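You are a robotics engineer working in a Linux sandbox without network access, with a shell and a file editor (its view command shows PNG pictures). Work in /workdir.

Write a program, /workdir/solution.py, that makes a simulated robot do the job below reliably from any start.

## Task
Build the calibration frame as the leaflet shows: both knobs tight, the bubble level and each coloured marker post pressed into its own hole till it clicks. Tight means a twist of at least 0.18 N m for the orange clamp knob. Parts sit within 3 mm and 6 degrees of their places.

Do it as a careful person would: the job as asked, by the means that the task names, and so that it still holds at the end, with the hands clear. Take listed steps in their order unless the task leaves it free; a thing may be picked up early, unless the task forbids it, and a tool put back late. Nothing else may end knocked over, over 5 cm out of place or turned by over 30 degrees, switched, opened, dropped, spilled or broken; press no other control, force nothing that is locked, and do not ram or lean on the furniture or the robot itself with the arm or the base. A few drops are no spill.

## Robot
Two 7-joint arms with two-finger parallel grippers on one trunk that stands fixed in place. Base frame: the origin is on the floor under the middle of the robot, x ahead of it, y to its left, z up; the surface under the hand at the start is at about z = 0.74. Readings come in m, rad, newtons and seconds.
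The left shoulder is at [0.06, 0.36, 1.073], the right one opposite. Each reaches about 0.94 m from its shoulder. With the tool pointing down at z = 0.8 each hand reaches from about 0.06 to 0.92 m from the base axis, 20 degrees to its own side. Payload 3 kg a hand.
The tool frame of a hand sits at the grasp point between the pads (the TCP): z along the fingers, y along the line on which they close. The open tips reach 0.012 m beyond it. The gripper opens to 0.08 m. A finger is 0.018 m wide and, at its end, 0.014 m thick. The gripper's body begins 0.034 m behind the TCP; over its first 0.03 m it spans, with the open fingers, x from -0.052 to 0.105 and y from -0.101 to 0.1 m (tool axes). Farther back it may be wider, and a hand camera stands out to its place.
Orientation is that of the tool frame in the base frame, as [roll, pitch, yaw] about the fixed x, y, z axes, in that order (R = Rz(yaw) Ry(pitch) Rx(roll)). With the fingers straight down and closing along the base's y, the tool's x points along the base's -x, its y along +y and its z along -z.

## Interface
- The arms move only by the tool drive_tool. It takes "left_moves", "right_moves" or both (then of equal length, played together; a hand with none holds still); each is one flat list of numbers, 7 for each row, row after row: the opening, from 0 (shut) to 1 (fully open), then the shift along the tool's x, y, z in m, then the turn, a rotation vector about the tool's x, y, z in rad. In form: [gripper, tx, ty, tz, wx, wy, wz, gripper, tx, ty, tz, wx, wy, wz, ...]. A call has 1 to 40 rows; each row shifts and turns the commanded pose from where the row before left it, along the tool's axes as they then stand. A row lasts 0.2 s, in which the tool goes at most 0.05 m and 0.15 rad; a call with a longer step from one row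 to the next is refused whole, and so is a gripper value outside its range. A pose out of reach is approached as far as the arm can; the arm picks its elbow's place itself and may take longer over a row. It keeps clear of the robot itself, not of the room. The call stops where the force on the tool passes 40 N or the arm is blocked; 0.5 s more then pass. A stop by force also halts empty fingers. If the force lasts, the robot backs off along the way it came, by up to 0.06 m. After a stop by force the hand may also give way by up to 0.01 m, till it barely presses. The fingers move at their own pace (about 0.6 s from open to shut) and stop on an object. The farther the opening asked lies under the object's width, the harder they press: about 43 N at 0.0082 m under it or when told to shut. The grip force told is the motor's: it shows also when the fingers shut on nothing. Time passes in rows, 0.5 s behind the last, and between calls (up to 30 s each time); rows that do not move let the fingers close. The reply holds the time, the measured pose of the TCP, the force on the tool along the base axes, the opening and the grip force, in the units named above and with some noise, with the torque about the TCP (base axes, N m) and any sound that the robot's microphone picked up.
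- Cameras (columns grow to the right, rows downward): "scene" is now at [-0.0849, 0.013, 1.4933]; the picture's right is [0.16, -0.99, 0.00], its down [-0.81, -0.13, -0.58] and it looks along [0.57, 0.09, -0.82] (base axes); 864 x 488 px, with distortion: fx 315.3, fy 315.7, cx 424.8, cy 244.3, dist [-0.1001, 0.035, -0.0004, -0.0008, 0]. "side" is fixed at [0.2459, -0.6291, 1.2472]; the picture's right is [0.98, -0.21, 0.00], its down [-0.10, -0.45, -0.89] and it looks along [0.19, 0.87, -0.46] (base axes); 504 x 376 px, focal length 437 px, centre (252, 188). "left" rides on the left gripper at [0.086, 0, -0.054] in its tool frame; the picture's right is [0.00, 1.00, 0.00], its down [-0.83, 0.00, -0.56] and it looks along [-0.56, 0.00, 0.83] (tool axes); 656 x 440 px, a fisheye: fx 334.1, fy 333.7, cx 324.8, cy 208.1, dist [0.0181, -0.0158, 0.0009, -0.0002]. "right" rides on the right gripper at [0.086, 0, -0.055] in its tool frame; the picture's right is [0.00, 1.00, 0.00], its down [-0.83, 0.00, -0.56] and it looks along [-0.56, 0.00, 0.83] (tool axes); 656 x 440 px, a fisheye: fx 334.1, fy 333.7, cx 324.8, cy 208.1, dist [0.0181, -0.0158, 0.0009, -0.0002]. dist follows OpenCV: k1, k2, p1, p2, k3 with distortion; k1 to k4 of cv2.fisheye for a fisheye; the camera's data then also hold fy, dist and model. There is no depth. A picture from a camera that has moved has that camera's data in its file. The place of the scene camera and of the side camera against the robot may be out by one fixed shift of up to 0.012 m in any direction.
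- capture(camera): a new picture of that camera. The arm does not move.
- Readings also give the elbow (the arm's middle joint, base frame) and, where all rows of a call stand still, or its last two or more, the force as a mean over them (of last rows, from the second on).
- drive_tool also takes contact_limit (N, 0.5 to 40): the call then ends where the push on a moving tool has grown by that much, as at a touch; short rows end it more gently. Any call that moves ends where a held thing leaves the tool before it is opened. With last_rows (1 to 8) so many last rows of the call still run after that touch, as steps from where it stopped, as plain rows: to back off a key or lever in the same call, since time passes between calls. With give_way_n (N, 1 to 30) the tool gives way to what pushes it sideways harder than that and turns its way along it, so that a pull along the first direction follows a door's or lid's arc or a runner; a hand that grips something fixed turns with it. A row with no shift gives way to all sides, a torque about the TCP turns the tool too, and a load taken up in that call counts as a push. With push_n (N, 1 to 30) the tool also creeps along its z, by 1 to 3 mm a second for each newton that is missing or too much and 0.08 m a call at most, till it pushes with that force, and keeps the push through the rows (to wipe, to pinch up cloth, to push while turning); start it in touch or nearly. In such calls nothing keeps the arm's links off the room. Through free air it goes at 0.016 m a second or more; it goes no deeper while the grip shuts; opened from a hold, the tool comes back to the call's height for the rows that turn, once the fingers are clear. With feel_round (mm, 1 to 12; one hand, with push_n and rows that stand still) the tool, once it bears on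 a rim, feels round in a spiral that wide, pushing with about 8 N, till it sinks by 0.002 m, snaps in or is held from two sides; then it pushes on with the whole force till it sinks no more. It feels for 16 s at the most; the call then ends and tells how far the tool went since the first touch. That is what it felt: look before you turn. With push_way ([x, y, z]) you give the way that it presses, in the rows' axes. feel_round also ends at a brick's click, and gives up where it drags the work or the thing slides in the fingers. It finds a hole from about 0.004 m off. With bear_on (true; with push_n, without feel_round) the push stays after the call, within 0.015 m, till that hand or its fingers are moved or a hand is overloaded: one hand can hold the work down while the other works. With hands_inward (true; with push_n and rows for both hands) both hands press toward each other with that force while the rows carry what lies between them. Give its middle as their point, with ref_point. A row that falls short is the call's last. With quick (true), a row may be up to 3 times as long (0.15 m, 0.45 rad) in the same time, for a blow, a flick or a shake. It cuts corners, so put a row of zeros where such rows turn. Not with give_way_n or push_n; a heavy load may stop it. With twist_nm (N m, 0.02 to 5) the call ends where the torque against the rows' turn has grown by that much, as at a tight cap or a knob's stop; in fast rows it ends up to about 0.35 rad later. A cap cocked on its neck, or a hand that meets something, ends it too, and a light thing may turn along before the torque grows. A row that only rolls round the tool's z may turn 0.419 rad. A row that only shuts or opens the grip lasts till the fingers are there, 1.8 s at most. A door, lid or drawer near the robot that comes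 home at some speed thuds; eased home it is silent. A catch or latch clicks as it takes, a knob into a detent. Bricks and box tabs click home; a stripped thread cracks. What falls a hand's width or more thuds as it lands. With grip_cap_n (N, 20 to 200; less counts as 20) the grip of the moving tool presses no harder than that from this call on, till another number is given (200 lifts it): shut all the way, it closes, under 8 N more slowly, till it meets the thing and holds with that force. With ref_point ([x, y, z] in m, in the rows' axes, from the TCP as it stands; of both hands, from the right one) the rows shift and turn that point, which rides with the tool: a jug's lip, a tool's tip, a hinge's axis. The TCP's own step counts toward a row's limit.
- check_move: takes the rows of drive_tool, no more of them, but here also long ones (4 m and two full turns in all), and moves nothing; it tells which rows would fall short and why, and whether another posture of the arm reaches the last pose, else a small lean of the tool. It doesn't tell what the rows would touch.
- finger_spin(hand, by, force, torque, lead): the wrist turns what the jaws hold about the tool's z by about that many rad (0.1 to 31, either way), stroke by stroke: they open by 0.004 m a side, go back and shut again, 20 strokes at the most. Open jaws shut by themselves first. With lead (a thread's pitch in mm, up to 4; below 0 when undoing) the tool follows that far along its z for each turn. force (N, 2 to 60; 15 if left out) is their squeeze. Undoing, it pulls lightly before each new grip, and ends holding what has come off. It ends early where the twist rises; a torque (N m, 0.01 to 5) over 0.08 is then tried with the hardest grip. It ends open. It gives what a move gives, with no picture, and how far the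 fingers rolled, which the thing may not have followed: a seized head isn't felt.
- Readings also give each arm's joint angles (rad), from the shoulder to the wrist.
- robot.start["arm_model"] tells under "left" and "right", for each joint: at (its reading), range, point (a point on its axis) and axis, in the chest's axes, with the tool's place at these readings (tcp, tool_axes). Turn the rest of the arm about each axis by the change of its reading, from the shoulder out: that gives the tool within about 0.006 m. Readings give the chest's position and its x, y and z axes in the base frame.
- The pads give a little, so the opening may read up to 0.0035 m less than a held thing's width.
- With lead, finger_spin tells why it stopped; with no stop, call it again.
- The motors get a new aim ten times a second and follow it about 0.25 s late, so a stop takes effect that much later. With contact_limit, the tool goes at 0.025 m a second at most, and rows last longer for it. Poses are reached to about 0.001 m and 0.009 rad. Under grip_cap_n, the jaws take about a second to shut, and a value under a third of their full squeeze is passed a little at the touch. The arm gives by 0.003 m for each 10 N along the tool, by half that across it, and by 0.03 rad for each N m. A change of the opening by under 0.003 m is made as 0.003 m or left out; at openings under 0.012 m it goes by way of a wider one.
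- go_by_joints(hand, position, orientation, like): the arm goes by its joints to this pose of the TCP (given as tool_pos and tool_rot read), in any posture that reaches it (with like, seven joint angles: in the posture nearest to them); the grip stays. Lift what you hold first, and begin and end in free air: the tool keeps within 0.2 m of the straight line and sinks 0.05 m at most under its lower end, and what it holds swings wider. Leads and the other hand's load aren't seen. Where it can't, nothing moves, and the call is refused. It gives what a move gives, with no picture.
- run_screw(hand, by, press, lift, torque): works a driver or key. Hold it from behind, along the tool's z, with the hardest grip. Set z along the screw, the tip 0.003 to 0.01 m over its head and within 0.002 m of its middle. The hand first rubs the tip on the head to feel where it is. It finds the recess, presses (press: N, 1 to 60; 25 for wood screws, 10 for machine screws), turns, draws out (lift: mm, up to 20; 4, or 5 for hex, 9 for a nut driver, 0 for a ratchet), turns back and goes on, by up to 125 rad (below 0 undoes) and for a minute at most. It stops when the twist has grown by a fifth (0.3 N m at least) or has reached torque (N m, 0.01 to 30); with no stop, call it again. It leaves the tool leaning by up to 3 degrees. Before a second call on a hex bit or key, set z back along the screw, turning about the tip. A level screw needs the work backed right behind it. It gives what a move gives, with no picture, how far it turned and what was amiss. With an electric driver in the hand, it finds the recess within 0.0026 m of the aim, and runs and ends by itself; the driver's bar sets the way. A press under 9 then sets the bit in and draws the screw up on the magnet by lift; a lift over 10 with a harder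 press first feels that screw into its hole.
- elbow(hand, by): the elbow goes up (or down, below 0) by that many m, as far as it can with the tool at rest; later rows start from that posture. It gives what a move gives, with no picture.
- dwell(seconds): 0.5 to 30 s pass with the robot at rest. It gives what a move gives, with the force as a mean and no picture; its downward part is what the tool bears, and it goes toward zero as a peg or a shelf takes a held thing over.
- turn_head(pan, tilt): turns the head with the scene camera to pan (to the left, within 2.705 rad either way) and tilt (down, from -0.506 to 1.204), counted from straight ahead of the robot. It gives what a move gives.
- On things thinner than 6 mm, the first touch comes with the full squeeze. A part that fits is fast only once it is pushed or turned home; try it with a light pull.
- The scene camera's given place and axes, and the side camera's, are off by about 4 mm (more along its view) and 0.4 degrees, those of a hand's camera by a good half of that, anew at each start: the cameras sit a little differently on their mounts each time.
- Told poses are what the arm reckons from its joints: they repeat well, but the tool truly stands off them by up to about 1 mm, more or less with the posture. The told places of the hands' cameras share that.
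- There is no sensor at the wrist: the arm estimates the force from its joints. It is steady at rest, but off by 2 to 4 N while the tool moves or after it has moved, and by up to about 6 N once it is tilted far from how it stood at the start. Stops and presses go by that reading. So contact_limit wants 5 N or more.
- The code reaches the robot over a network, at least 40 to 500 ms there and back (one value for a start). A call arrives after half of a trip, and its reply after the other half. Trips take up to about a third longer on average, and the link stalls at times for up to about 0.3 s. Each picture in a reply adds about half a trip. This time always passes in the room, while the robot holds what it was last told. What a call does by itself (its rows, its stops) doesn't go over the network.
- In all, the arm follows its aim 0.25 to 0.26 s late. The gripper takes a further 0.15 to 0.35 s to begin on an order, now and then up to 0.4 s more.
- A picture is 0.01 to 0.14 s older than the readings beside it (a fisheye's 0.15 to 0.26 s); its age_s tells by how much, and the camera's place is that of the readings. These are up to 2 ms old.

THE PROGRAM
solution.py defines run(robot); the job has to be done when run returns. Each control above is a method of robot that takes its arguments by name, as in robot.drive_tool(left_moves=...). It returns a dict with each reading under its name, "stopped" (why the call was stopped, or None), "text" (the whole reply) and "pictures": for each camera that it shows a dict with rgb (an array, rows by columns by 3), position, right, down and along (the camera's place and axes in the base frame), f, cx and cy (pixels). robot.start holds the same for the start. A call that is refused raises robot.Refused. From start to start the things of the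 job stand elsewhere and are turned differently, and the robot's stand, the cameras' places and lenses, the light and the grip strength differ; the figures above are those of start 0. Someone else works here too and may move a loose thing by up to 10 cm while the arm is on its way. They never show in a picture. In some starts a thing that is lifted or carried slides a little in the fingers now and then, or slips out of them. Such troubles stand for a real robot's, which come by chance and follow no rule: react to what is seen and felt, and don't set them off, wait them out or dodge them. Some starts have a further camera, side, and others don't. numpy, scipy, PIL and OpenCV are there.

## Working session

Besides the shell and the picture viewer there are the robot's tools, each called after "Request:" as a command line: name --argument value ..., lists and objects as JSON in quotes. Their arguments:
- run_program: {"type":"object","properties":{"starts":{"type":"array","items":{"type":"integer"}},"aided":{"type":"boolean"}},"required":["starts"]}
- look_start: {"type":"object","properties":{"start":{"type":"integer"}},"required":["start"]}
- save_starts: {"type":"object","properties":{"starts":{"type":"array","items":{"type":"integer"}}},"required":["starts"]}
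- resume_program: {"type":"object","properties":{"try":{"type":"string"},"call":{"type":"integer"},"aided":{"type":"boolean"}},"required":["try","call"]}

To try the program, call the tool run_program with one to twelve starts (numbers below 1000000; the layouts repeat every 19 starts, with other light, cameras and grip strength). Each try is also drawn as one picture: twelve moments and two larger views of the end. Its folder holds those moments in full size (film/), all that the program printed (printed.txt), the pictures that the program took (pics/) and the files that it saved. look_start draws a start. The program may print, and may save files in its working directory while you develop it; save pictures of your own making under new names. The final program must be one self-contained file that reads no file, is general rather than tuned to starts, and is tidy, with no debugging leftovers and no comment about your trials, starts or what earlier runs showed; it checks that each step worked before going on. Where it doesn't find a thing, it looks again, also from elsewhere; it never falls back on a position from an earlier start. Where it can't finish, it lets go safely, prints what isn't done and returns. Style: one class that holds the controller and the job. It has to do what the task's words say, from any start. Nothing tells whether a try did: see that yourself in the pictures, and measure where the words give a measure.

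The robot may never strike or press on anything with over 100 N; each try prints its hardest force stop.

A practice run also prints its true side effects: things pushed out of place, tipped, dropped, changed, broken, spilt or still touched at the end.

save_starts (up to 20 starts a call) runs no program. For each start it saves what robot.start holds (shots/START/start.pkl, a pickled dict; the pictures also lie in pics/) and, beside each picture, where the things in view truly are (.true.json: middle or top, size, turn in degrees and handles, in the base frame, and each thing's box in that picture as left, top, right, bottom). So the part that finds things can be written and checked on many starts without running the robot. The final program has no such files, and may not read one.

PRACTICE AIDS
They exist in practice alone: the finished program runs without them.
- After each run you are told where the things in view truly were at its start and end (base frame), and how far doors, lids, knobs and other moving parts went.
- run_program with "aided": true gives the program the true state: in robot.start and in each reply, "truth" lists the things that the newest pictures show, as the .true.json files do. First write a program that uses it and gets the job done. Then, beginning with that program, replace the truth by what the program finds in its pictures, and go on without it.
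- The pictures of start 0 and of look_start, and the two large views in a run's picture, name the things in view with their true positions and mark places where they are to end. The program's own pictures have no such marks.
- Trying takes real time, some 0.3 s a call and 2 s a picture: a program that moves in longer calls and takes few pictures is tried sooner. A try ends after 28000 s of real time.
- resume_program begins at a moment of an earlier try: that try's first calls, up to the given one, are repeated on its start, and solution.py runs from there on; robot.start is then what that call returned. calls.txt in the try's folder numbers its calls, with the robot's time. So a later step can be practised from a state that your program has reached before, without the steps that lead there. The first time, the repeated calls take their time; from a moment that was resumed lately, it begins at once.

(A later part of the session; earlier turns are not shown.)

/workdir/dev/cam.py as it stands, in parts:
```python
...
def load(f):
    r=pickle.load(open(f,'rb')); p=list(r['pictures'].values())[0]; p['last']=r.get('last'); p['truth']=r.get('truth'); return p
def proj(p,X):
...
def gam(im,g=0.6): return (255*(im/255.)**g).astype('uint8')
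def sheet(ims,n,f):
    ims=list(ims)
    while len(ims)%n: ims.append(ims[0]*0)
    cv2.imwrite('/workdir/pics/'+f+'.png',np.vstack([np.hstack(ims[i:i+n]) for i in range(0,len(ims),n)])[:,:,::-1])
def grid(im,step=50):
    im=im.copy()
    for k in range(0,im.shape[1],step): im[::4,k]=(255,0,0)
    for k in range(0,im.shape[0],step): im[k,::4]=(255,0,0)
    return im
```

View /workdir/pics/small.png

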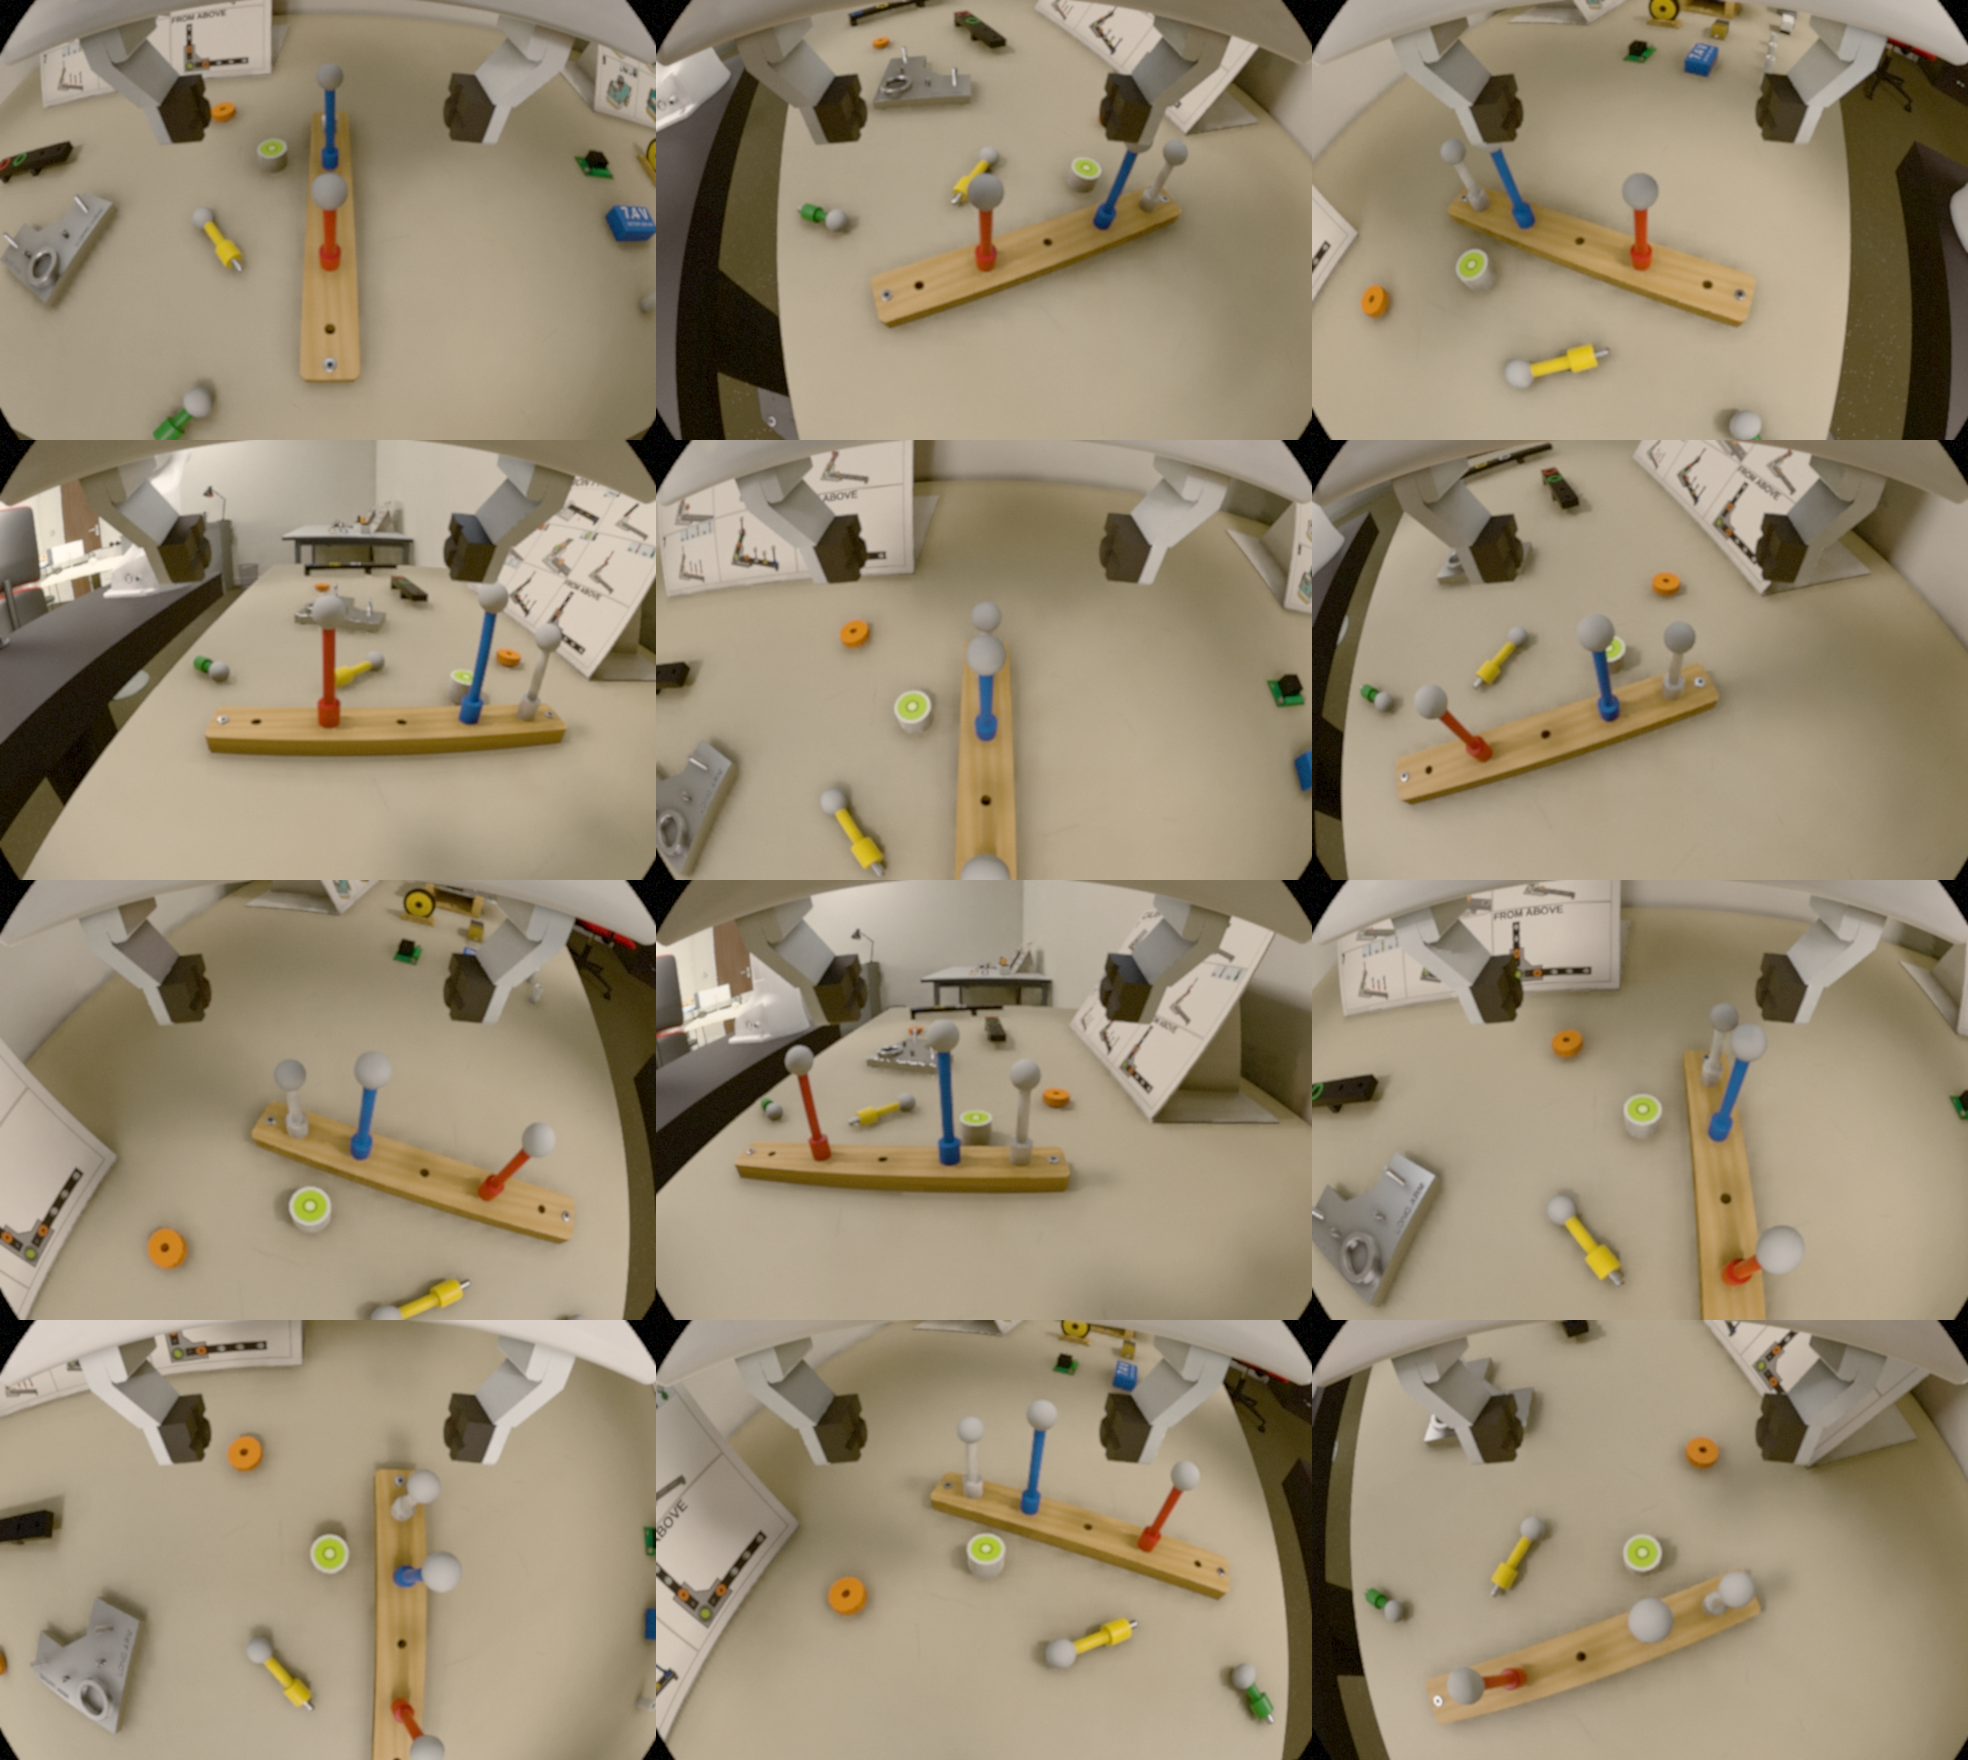

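View /workdir/pics/grip.png

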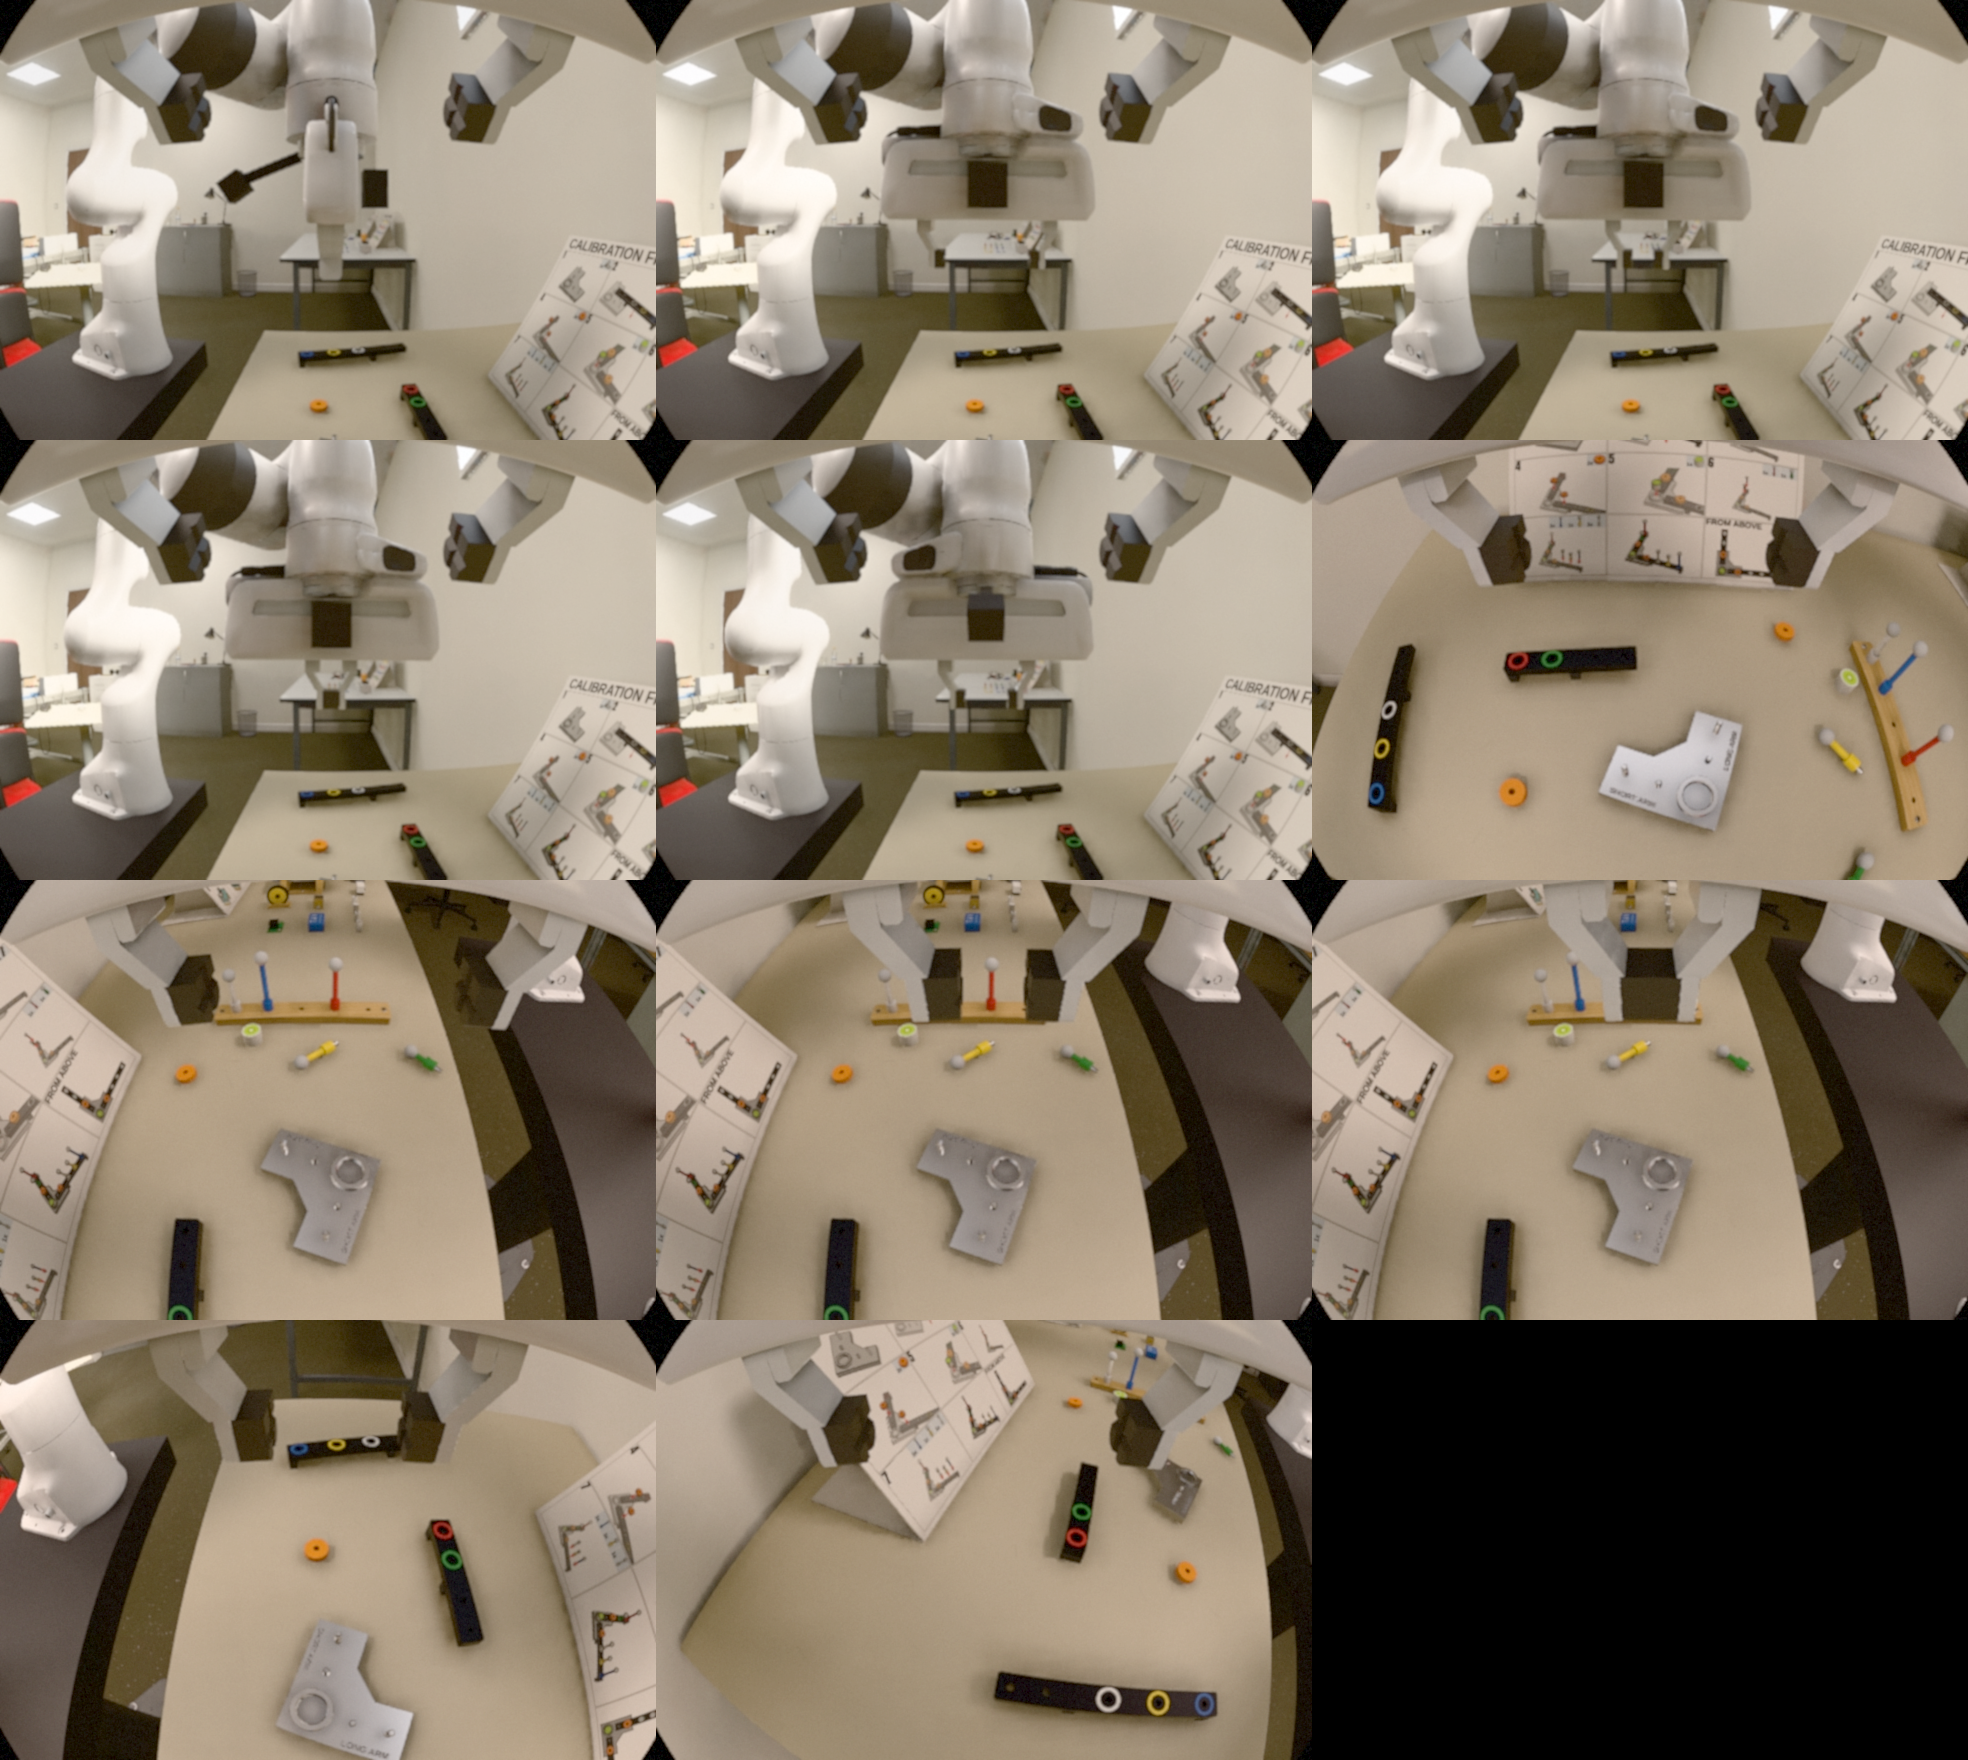

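```bash
cd /workdir/dev; python3 -c "
from cam import *
from scipy.spatial.transform import Rotation as Rot
D='../runs/005_start0/'
def plane(p,o,ex,ey,w,h,res):
    X,Y=np.meshgrid(np.arange(w[0],w[1],res),np.arange(h[1],h[0],-res))
    uv=proj(p,o+X[...,None]*ex+Y[...,None]*ey).astype('float32')
    return cv2.remap(p['rgb'],uv[...,0],uv[...,1],cv2.INTER_CUBIC)
ims=[]
for i in [0,1,3]:
    p=load(D+f'grip_{i}.pkl'); o=np.array(p['last']['left_tool_pos'])
    ims.append(grid(gam(plane(p,o,np.array([1,0,0]),np.array([0,0,1]),(-0.13,0.13),(-0.03,0.23),0.0004),0.8),25))
for i in [0,2,4]:
    p=load(D+f'own_{i}.pkl'); 
    im=p['rgb'][::-1,::-1][10:160,[70,190,150][i//2]:][:,:150]
    ims.append(gam(cv2.resize(im,(ims[0].shape[1],ims[0].shape[0]),interpolation=cv2.INTER_CUBIC),0.5))
sheet(ims,3,'o1')
"
```

```text
(no output)
```

View /workdir/pics/o1.png

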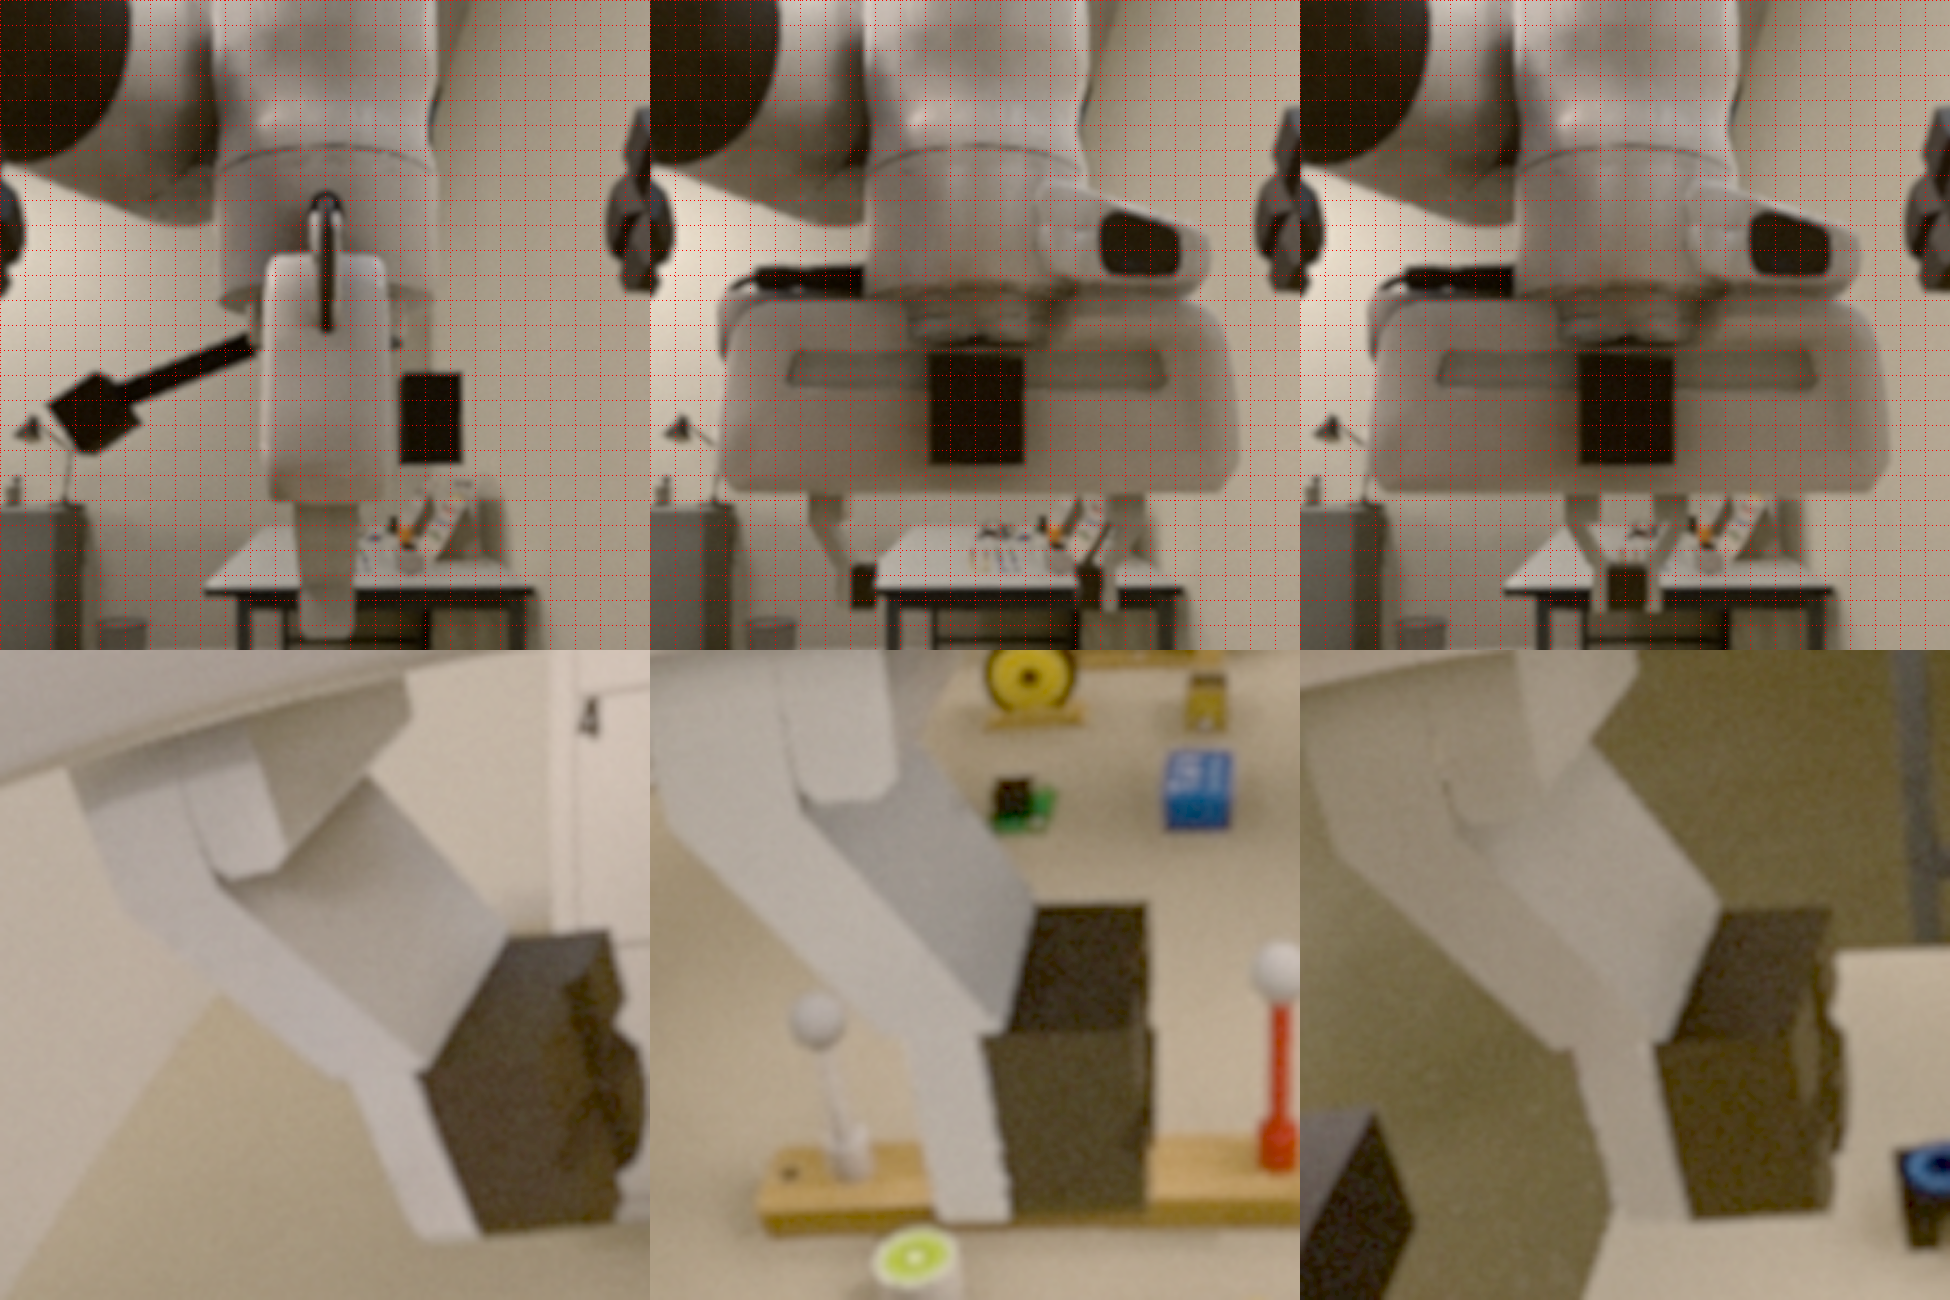

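```bash
cd /workdir/dev; cat > geo.py <<'EOF'
# offline bundle adjustment of geometry
from cam import *
import glob
from scipy.optimize import least_squares
from scipy.spatial.transform import Rotation as Rot
from scipy.ndimage import gaussian_filter1d
def chans(p):
    im=cv2.GaussianBlur(p['rgb'].astype('float32'),(0,0),0.6)+6
    tab=np.median(im[30:280,100:550].reshape(-1,3),0); n=im/tab; s=n.sum(-1)
    r,g,b=[n[...,i]/s for i in range(3)]
    return dict(bright=n.max(-1),dark=-np.minimum(s/3,0.8),steel=4*(b-r),orange=2*(r-b),red=2*(r-g),green=3*(g-r),yellow=2*(1-3*b),blue=2*(b-r),lime=2*(g-b),lum=s/3)
def corr(p,d):
    q=dict(p); R=np.stack([p['right'],p['down'],p['along']],1)
    q['position']=p['position']+R@d[:3]; R=R@Rot.from_rotvec(d[3:]).as_matrix()
    q['right'],q['down'],q['along']=R.T; return q
def circ(c,r,n,sign=1,a0=0,a1=2*np.pi):
    a=np.linspace(a0,a1,n,endpoint=False); d=np.stack([np.cos(a),np.sin(a),0*a],1)
    return np.array(c)+r*d, np.stack([-d[:,1],d[:,0],0*a],1), sign*d
def seg(a,b,n):
    a,b=np.array(a,float),np.array(b,float); t=(b-a)/np.linalg.norm(b-a); s=np.linspace(0.08,0.92,n)[:,None]
    return a+s*(b-a), np.tile(t,(n,1)), np.tile([t[1],-t[0],0],(n,1))
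def find(q,ch,P,T,D,reach,absolute=False):
    uv=proj(q,P); t=proj(q,P+1e-4*T)-uv; n=np.stack([t[:,1],-t[:,0]],1); n/=np.linalg.norm(n,axis=1)[:,None]+1e-12
    n*=np.sign(((proj(q,P+1e-4*D)-uv)*n).sum(1))[:,None]
    s=np.arange(-reach-2,reach+2.01,0.25); pts=(uv[:,None]+s[None,:,None]*n[:,None]).astype('float32')
    v=cv2.remap(ch,pts[...,0],pts[...,1],cv2.INTER_CUBIC,borderMode=cv2.BORDER_REPLICATE)
    g=-gaussian_filter1d(v,3,axis=1,order=1)[:,7:-7]*4; s=s[7:-7]
    if absolute: g=abs(g)
    k=np.clip(g.argmax(1),1,len(s)-2); i=np.arange(len(k)); a,b,c=g[i,k-1],g[i,k],g[i,k+1]
    off=s[k]+0.125*(a-c)/np.minimum(a-2*b+c,-1e-9)
    ok=(b>0.02)&(b>=a)&(b>=c)&(uv[:,0]>5)&(uv[:,0]<650)&(uv[:,1]>5)&(uv[:,1]<435)&((uv[:,1]<288)|((abs(uv[:,0]-322)<105)&(uv[:,1]<400)))
    return uv+off[:,None]*n,n,ok
def run(views,model,par,free,reaches,show=None):
    names=[k for k in free]
    def pack(): return np.concatenate([np.atleast_1d(par[k]) for k in names])
    def unpack(x):
        o=dict(par); i=0
        for k in names:
            n=np.size(par[k]); o[k]=x[i:i+n] if n>1 else x[i]; i+=n
        return o
    for reach in reaches:
        obs=[]
        for v in views:
            q=corr(v,par['he']); e0=q['position']
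            obs.append([(e0,)+find(q,v['ch'][c.strip('|')],P,T,D,reach,c[0]=='|') for c,P,T,D in model(par,v,e0)])
        def res(x,split=False):
            o=unpack(x); out=[]
            for v,ob in zip(views,obs):
                q=corr(v,o['he']); r=[]
                for (c,P,T,D),(e0,m,n,ok) in zip(model(o,v,ob[0][0]),ob):
                    r.append((((proj(q,P)-m)*n).sum(1)+o.get('b_'+c,0))[ok])
                out.append(np.concatenate(r))
            return out if split else np.concatenate(out)
        s=least_squares(res,pack(),loss='cauchy',f_scale=max(0.4,reach/6),x_scale='jac',max_nfev=15)
        par.update(unpack(s.x))
    print('res',[round(float(np.median(abs(r))),2) for r in res(s.x,True) if len(r)])
    for k in names: print(k,np.round(par[k],5))
    if show:
        ims=[]
        for v in views:
            q=corr(v,par['he']); im=cv2.resize(gam(v['rgb']),None,fx=3,fy=3,interpolation=cv2.INTER_CUBIC); al=[]
            for c,P,T,D in model(par,v,q['position']):
                for u in proj(q,P)*3+1: cv2.circle(im,(int(round(u[0])),int(round(u[1]))),1,(255,0,255),-1); al.append(u)
            c=np.mean(al,0); ims.append(cv2.getRectSubPix(im,show,(float(c[0]),float(c[1])))[::-1,::-1])
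        sheet(ims[:9],3,'fit')
def place(o,E):
    R=Rot.from_euler('z',o[2]).as_matrix(); t=np.array([o[0],o[1],0])
    return [(c,P@R.T+t,T@R.T,D@R.T) for c,P,T,D in E]
def loadv(pat):
    out=[]
    for f in sorted(glob.glob('../runs/'+pat)):
        p=load(f); p['ch']=chans(p); p['name']=f.split('/')[-1][:3]; out.append(p)
    return out
EOF
cat > g1.py <<'EOF'
from geo import *
V=loadv('004*/sho*.pkl')+loadv('004*/lon*.pkl')
par=dict(he=np.zeros(6),sho=np.array([0.581,0.203,np.radians(93)]),lon=np.array([0.497,0.421,np.radians(-169)]),z=0.766,ri=0.008,ro=0.012,sp=np.array([0.04,0.05,0.053]),b_bright=0.)
def model(o,v,e):
    xs=[0.017,0.017+o['sp'][0]] if v['name']=='sho' else [-0.01,-0.01+o['sp'][1],-0.01+o['sp'][1]+o['sp'][2]]
    E=[]
    for x in xs:
        E.append(('bright',)+circ([x,0,o['z']],o['ri'],32,-1))
        E.append(('bright',)+circ([x,0,o['z']],o['ro'],8,1,-0.8,0.9))
        E.append(('bright',)+circ([x,0,o['z']],o['ro'],8,1,np.pi-0.8,np.pi+0.9))
    return place(o[v['name']],E)
run(V,model,par,['he','sho','lon'],[8,8,5])
run(V,model,par,['he','sho','lon','z','ri','ro','sp','b_bright'],[4,3,2],(600,400))
pickle.dump(par,open('par1.pkl','wb'))
EOF
time python3 g1.py
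```

```text
res [0.55, 0.4, 0.48, 0.53, 0.46, 0.46, 0.41, 0.45, 0.54, 0.58, 0.43, 0.54, 0.51, 0.5, 0.47, 0.54, 0.43, 0.45]
he [ 0.00185  0.00018 -0.00052 -0.00408  0.00167 -0.01154]
sho [0.58143 0.20483 1.63656]
lon [ 0.49687  0.4206  -2.95048]
res [0.26, 0.15, 0.09, 0.13, 0.19, 0.15, 0.19, 0.08, 0.09, 0.25, 0.16, 0.22, 0.13, 0.14, 0.1, 0.21, 0.11, 0.14]
he [ 0.00196  0.00031  0.00161 -0.00404  0.00096 -0.0099 ]
sho [0.58149 0.2044  1.63496]
lon [ 0.49706  0.42062 -2.95223]
z 0.76627
ri 0.00818
ro 0.01078
sp [0.03976 0.04972 0.05263]
b_bright 0.7666
real	0m5.493s
user	0m7.655s
sys	0m0.428s
```

```bash
cd /workdir/dev; cat > g2.py <<'EOF'
from geo import *
V=loadv('004*/sho*.pkl')+loadv('004*/lon*.pkl')+loadv('004*/cor*.pkl')
par=pickle.load(open('par1.pkl','rb'))
par.update(cor=np.array([0.4558+0.0,0.09,0]),zc=0.752,w=0.025,L=0.086,g=0.05,rs=np.array([0.0138,0.019]),zs=0.760,b_steel=0.,b_dark=0.,es=np.array([-0.075,0.075]),el=np.array([-0.11,0.11]),aw=0.0125,za=0.753,sc=np.array([0.,0.]))
y=np.radians(-19); c=np.array([0.472,0.091])-Rot.from_euler('z',y).apply([0.0305,0.0305,0])[:2]; par['cor']=np.array([*c,y])
def prism(poly,z0,z1,e,o,ch):
    R=Rot.from_euler('z',o[2]).as_matrix(); el=R.T@(e-[o[0],o[1],0]); E=[]
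    for a,b in zip(poly,poly[1:]+poly[:1]):
        P,T,D=seg([*a,z1],[*b,z1],max(5,int(np.hypot(a[0]-b[0],a[1]-b[1])/0.004)))
        if (el-P[0])@D[0]>0:
            if ch=='dark': P[:,2]=z0; E.append((ch,P,T,D))
            else: E.append(('|lum',P,T,D))
        else: E.append((ch,P,T,D))
    return E
def model(o,v,e):
    E=[]
    if v['name']=='cor':
        w,L,g=o['w'],o['L'],o['g']
        E+=prism([(-w,-w),(L,-w),(L,w),(g,w),(w,g),(w,L),(-w,L)],0.74,o['zc'],e,o['cor'],'steel')
        if SOCK: E+=[('|lum',)+circ([*o['sc'],o['zs']],r,40) for r in o['rs']]
    else:
        xs=[0.017,0.017+o['sp'][0]] if v['name']=='sho' else [-0.01,-0.01+o['sp'][1],-0.01+o['sp'][1]+o['sp'][2]]
        for x in xs:
            E.append(('bright',)+circ([x,0,o['z']],o['ri'],32,-1))
            E.append(('bright',)+circ([x,0,o['z']],o['ro'],8,1,-0.8,0.9))
            E.append(('bright',)+circ([x,0,o['z']],o['ro'],8,1,np.pi-0.8,np.pi+0.9))
        a,b=o['es'] if v['name']=='sho' else o['el']; w=o['aw']
        E+=prism([(a,-w),(b,-w),(b,w),(a,w)],o['za'],o['z'],e,o[v['name']],'dark')
    return place(o[v['name']],E)
SOCK=False
run(V,model,par,['cor','es','el','aw'],[8,5])
run(V,model,par,['he','sho','lon','z','ri','ro','sp','b_bright','cor','es','el','aw','za','zc','w','L','g','b_dark','b_steel'],[4,3])
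SOCK=True
run(V[18:],model,par,['rs','zs','sc'],[3,2,2],(640,560))
pickle.dump(par,open('par2.pkl','wb'))
EOF
time python3 g2.py
```

```text
Traceback (most recent call last):
  File "/workdir/dev/g2.py", line 31, in <module>
    run(V,model,par,['cor','es','el','aw'],[8,5])
    ~~~^^^^^^^^^^^^^^^^^^^^^^^^^^^^^^^^^^^^^^^^^^
  File "/workdir/dev/geo.py", line 54, in run
    s=least_squares(res,pack(),loss='cauchy',f_scale=max(0.4,reach/6),x_scale='jac',max_nfev=15)
  File "/workdir/dev/geo.py", line 51, in res
    r.append((((proj(q,P)-m)*n).sum(1)+o.get('b_'+c,0))[ok])
                ~~~~~~~~~^~
ValueError: operands could not be broadcast together with shapes (5245030,2) (37,2) 

real	0m3.331s
user	0m2.795s
sys	0m1.553s
```

View /workdir/pics/fit.png

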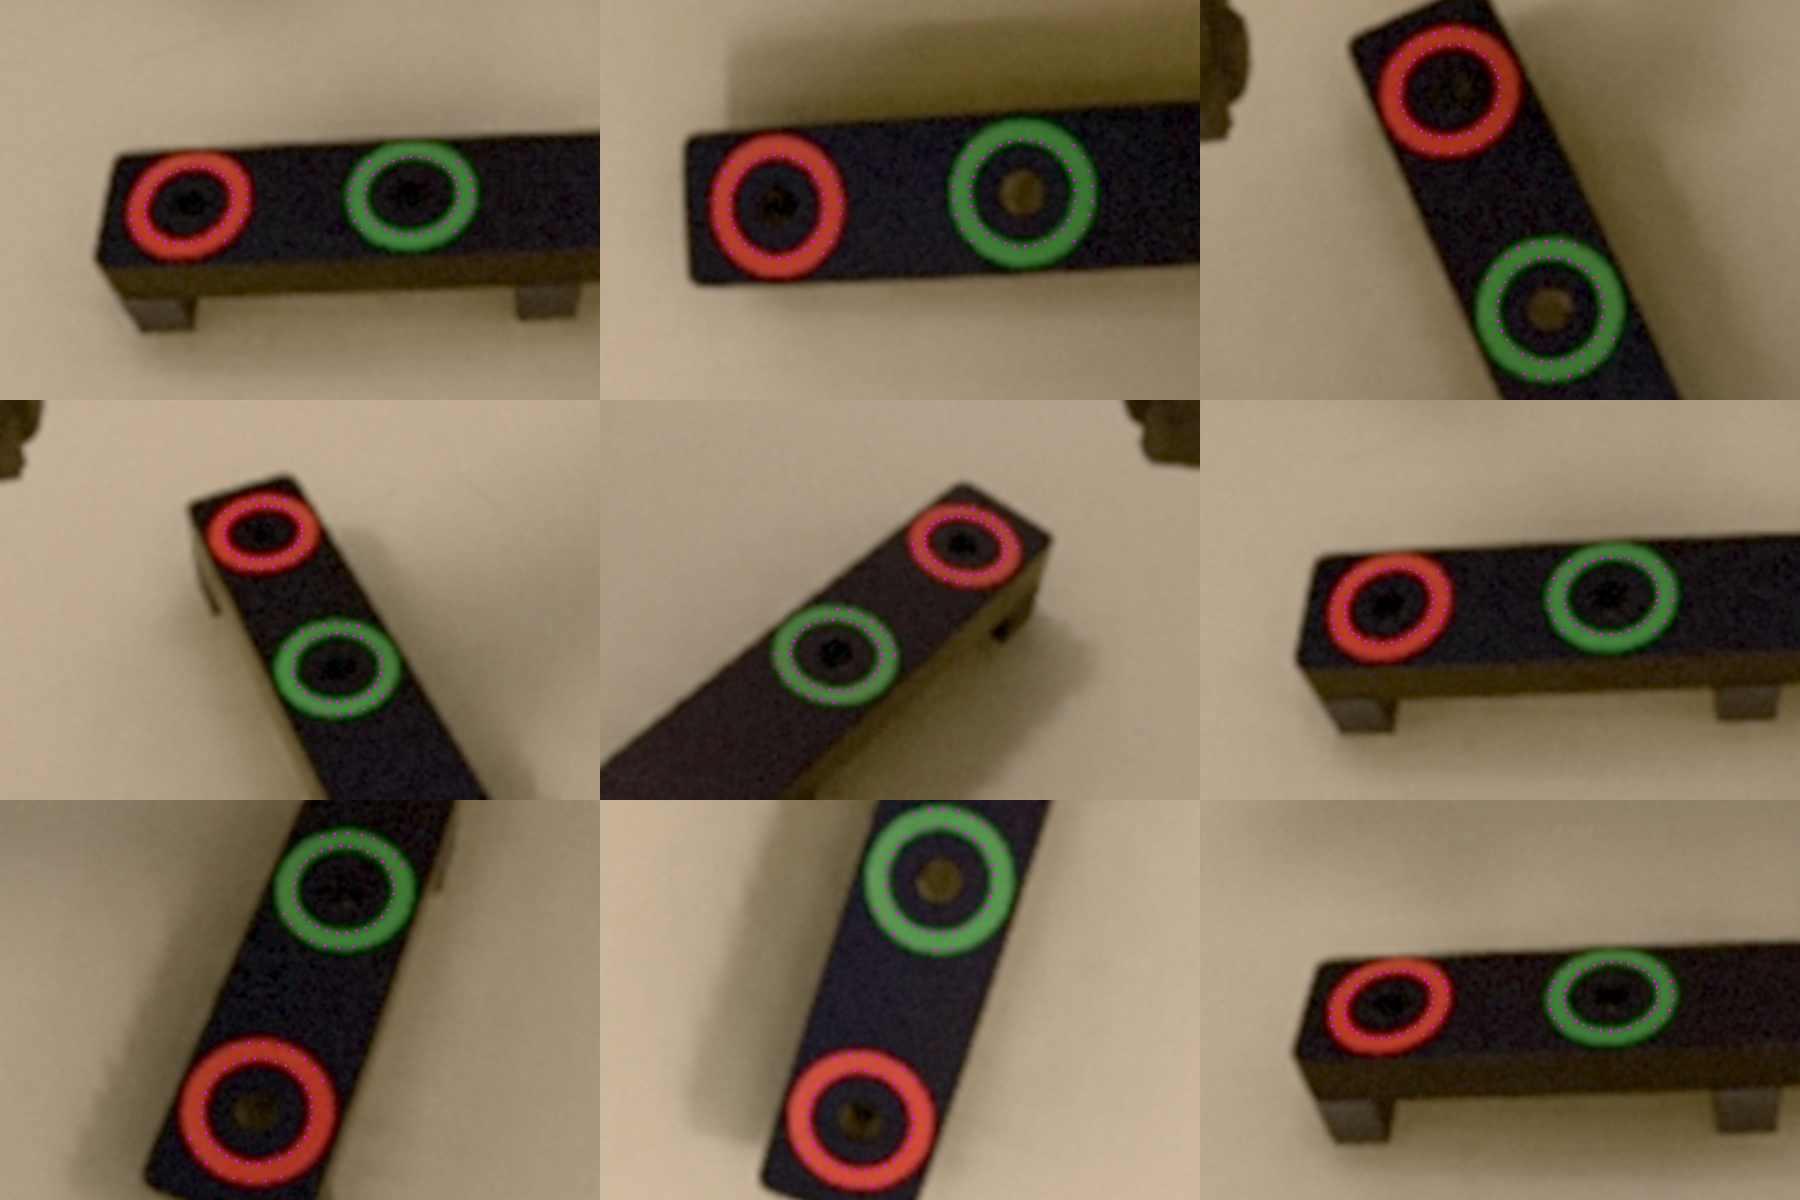

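```bash
cd /workdir/dev; python3 - <<'EOF'
s=open('geo.py').read()
s=s.replace("""im=cv2.GaussianBlur(p['rgb'].astype('float32'),(0,0),0.6)+6""","""x=p['rgb'].astype('float32')/255; im=cv2.GaussianBlur(np.where(x<0.04045,x/12.92,((x+0.055)/1.055)**2.4).astype('float32'),(0,0),0.6)+0.002""")
s=s.replace("dark=-np.minimum(s/3,0.8)","dark=-s/3").replace("steel=4*(b-r)","steel=2*(b-r)").replace("ok=(b>0.02)","ok=(b>0.012)")
s=s.replace("x_scale='jac'","x_scale=1e-3")
open('geo.py','w').write(s)
s=open('g2.py').read()
s=s.replace("max(5,int(np.hypot(a[0]-b[0],a[1]-b[1])/0.004))","14")
open('g2.py','w').write(s)
EOF
python3 g1.py; time python3 g2.py
```

```text
res [0.67, 0.68, 0.65, 0.35, 0.43, 0.51, 0.69, 0.67, 0.48, 0.6, 0.53, 0.71, 0.43, 0.39, 0.51, 0.42, 0.46, 0.54]
he [ 0.00197  0.00013  0.00071 -0.00447  0.00094 -0.00965]
sho [0.58147 0.20454 1.63466]
lon [ 0.49715  0.42066 -2.95234]
res [0.25, 0.15, 0.09, 0.12, 0.17, 0.16, 0.17, 0.08, 0.1, 0.26, 0.15, 0.2, 0.1, 0.13, 0.11, 0.21, 0.1, 0.13]
he [ 0.00198  0.00033  0.00151 -0.0039   0.00083 -0.00973]
sho [0.58148 0.20441 1.63476]
lon [ 0.49706  0.42062 -2.95233]
z 0.76626
ri 0.00834
ro 0.01063
sp [0.03979 0.04973 0.05266]
b_bright 0.31236
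res [0.28, 0.17, 0.14, 0.13, 0.16, 0.2, 0.19, 0.12, 0.14, 0.27, 0.18, 0.21, 0.15, 0.14, 0.12, 0.23, 0.12, 0.18, 1.52, 0.44, 0.89, 1.85, 2.08, 1.33, 1.05, 0.4, 1.73]
cor [ 0.4348   0.07162 -0.33402]
es [-0.07634  0.07357]
el [-0.11054  0.10913]
aw 0.01289
res [0.27, 0.19, 0.12, 0.12, 0.13, 0.19, 0.25, 0.11, 0.12, 0.26, 0.15, 0.22, 0.13, 0.17, 0.12, 0.3, 0.1, 0.16, 0.23, 0.38, 0.38, 0.83, 0.35, 0.24, 0.41, 0.32, 0.18]
he [ 0.00191  0.00031 -0.00105 -0.0042   0.00126 -0.00688]
sho [0.58145 0.20468 1.63159]
lon [ 0.49717  0.42062 -2.9551 ]
z 0.76638
ri 0.00848
ro 0.01076
sp [0.0404  0.05037 0.05331]
b_bright 0.34828
cor [ 0.43382  0.07163 -0.33728]
es [-0.07783  0.07456]
el [-0.11199  0.11073]
aw 0.01323
za 0.75449
zc 0.75381
w 0.02513
L 0.08668
g 0.05068
b_dark -0.18109
b_steel 0.73979
res [0.28, 0.32, 0.35, 0.55, 0.29, 0.3, 0.33, 0.3, 0.23]
rs [0.01437 0.01857]
zs 0.76189
sc [-1.8e-04  3.0e-05]
real	0m11.218s
user	0m14.199s
sys	0m0.200s
```

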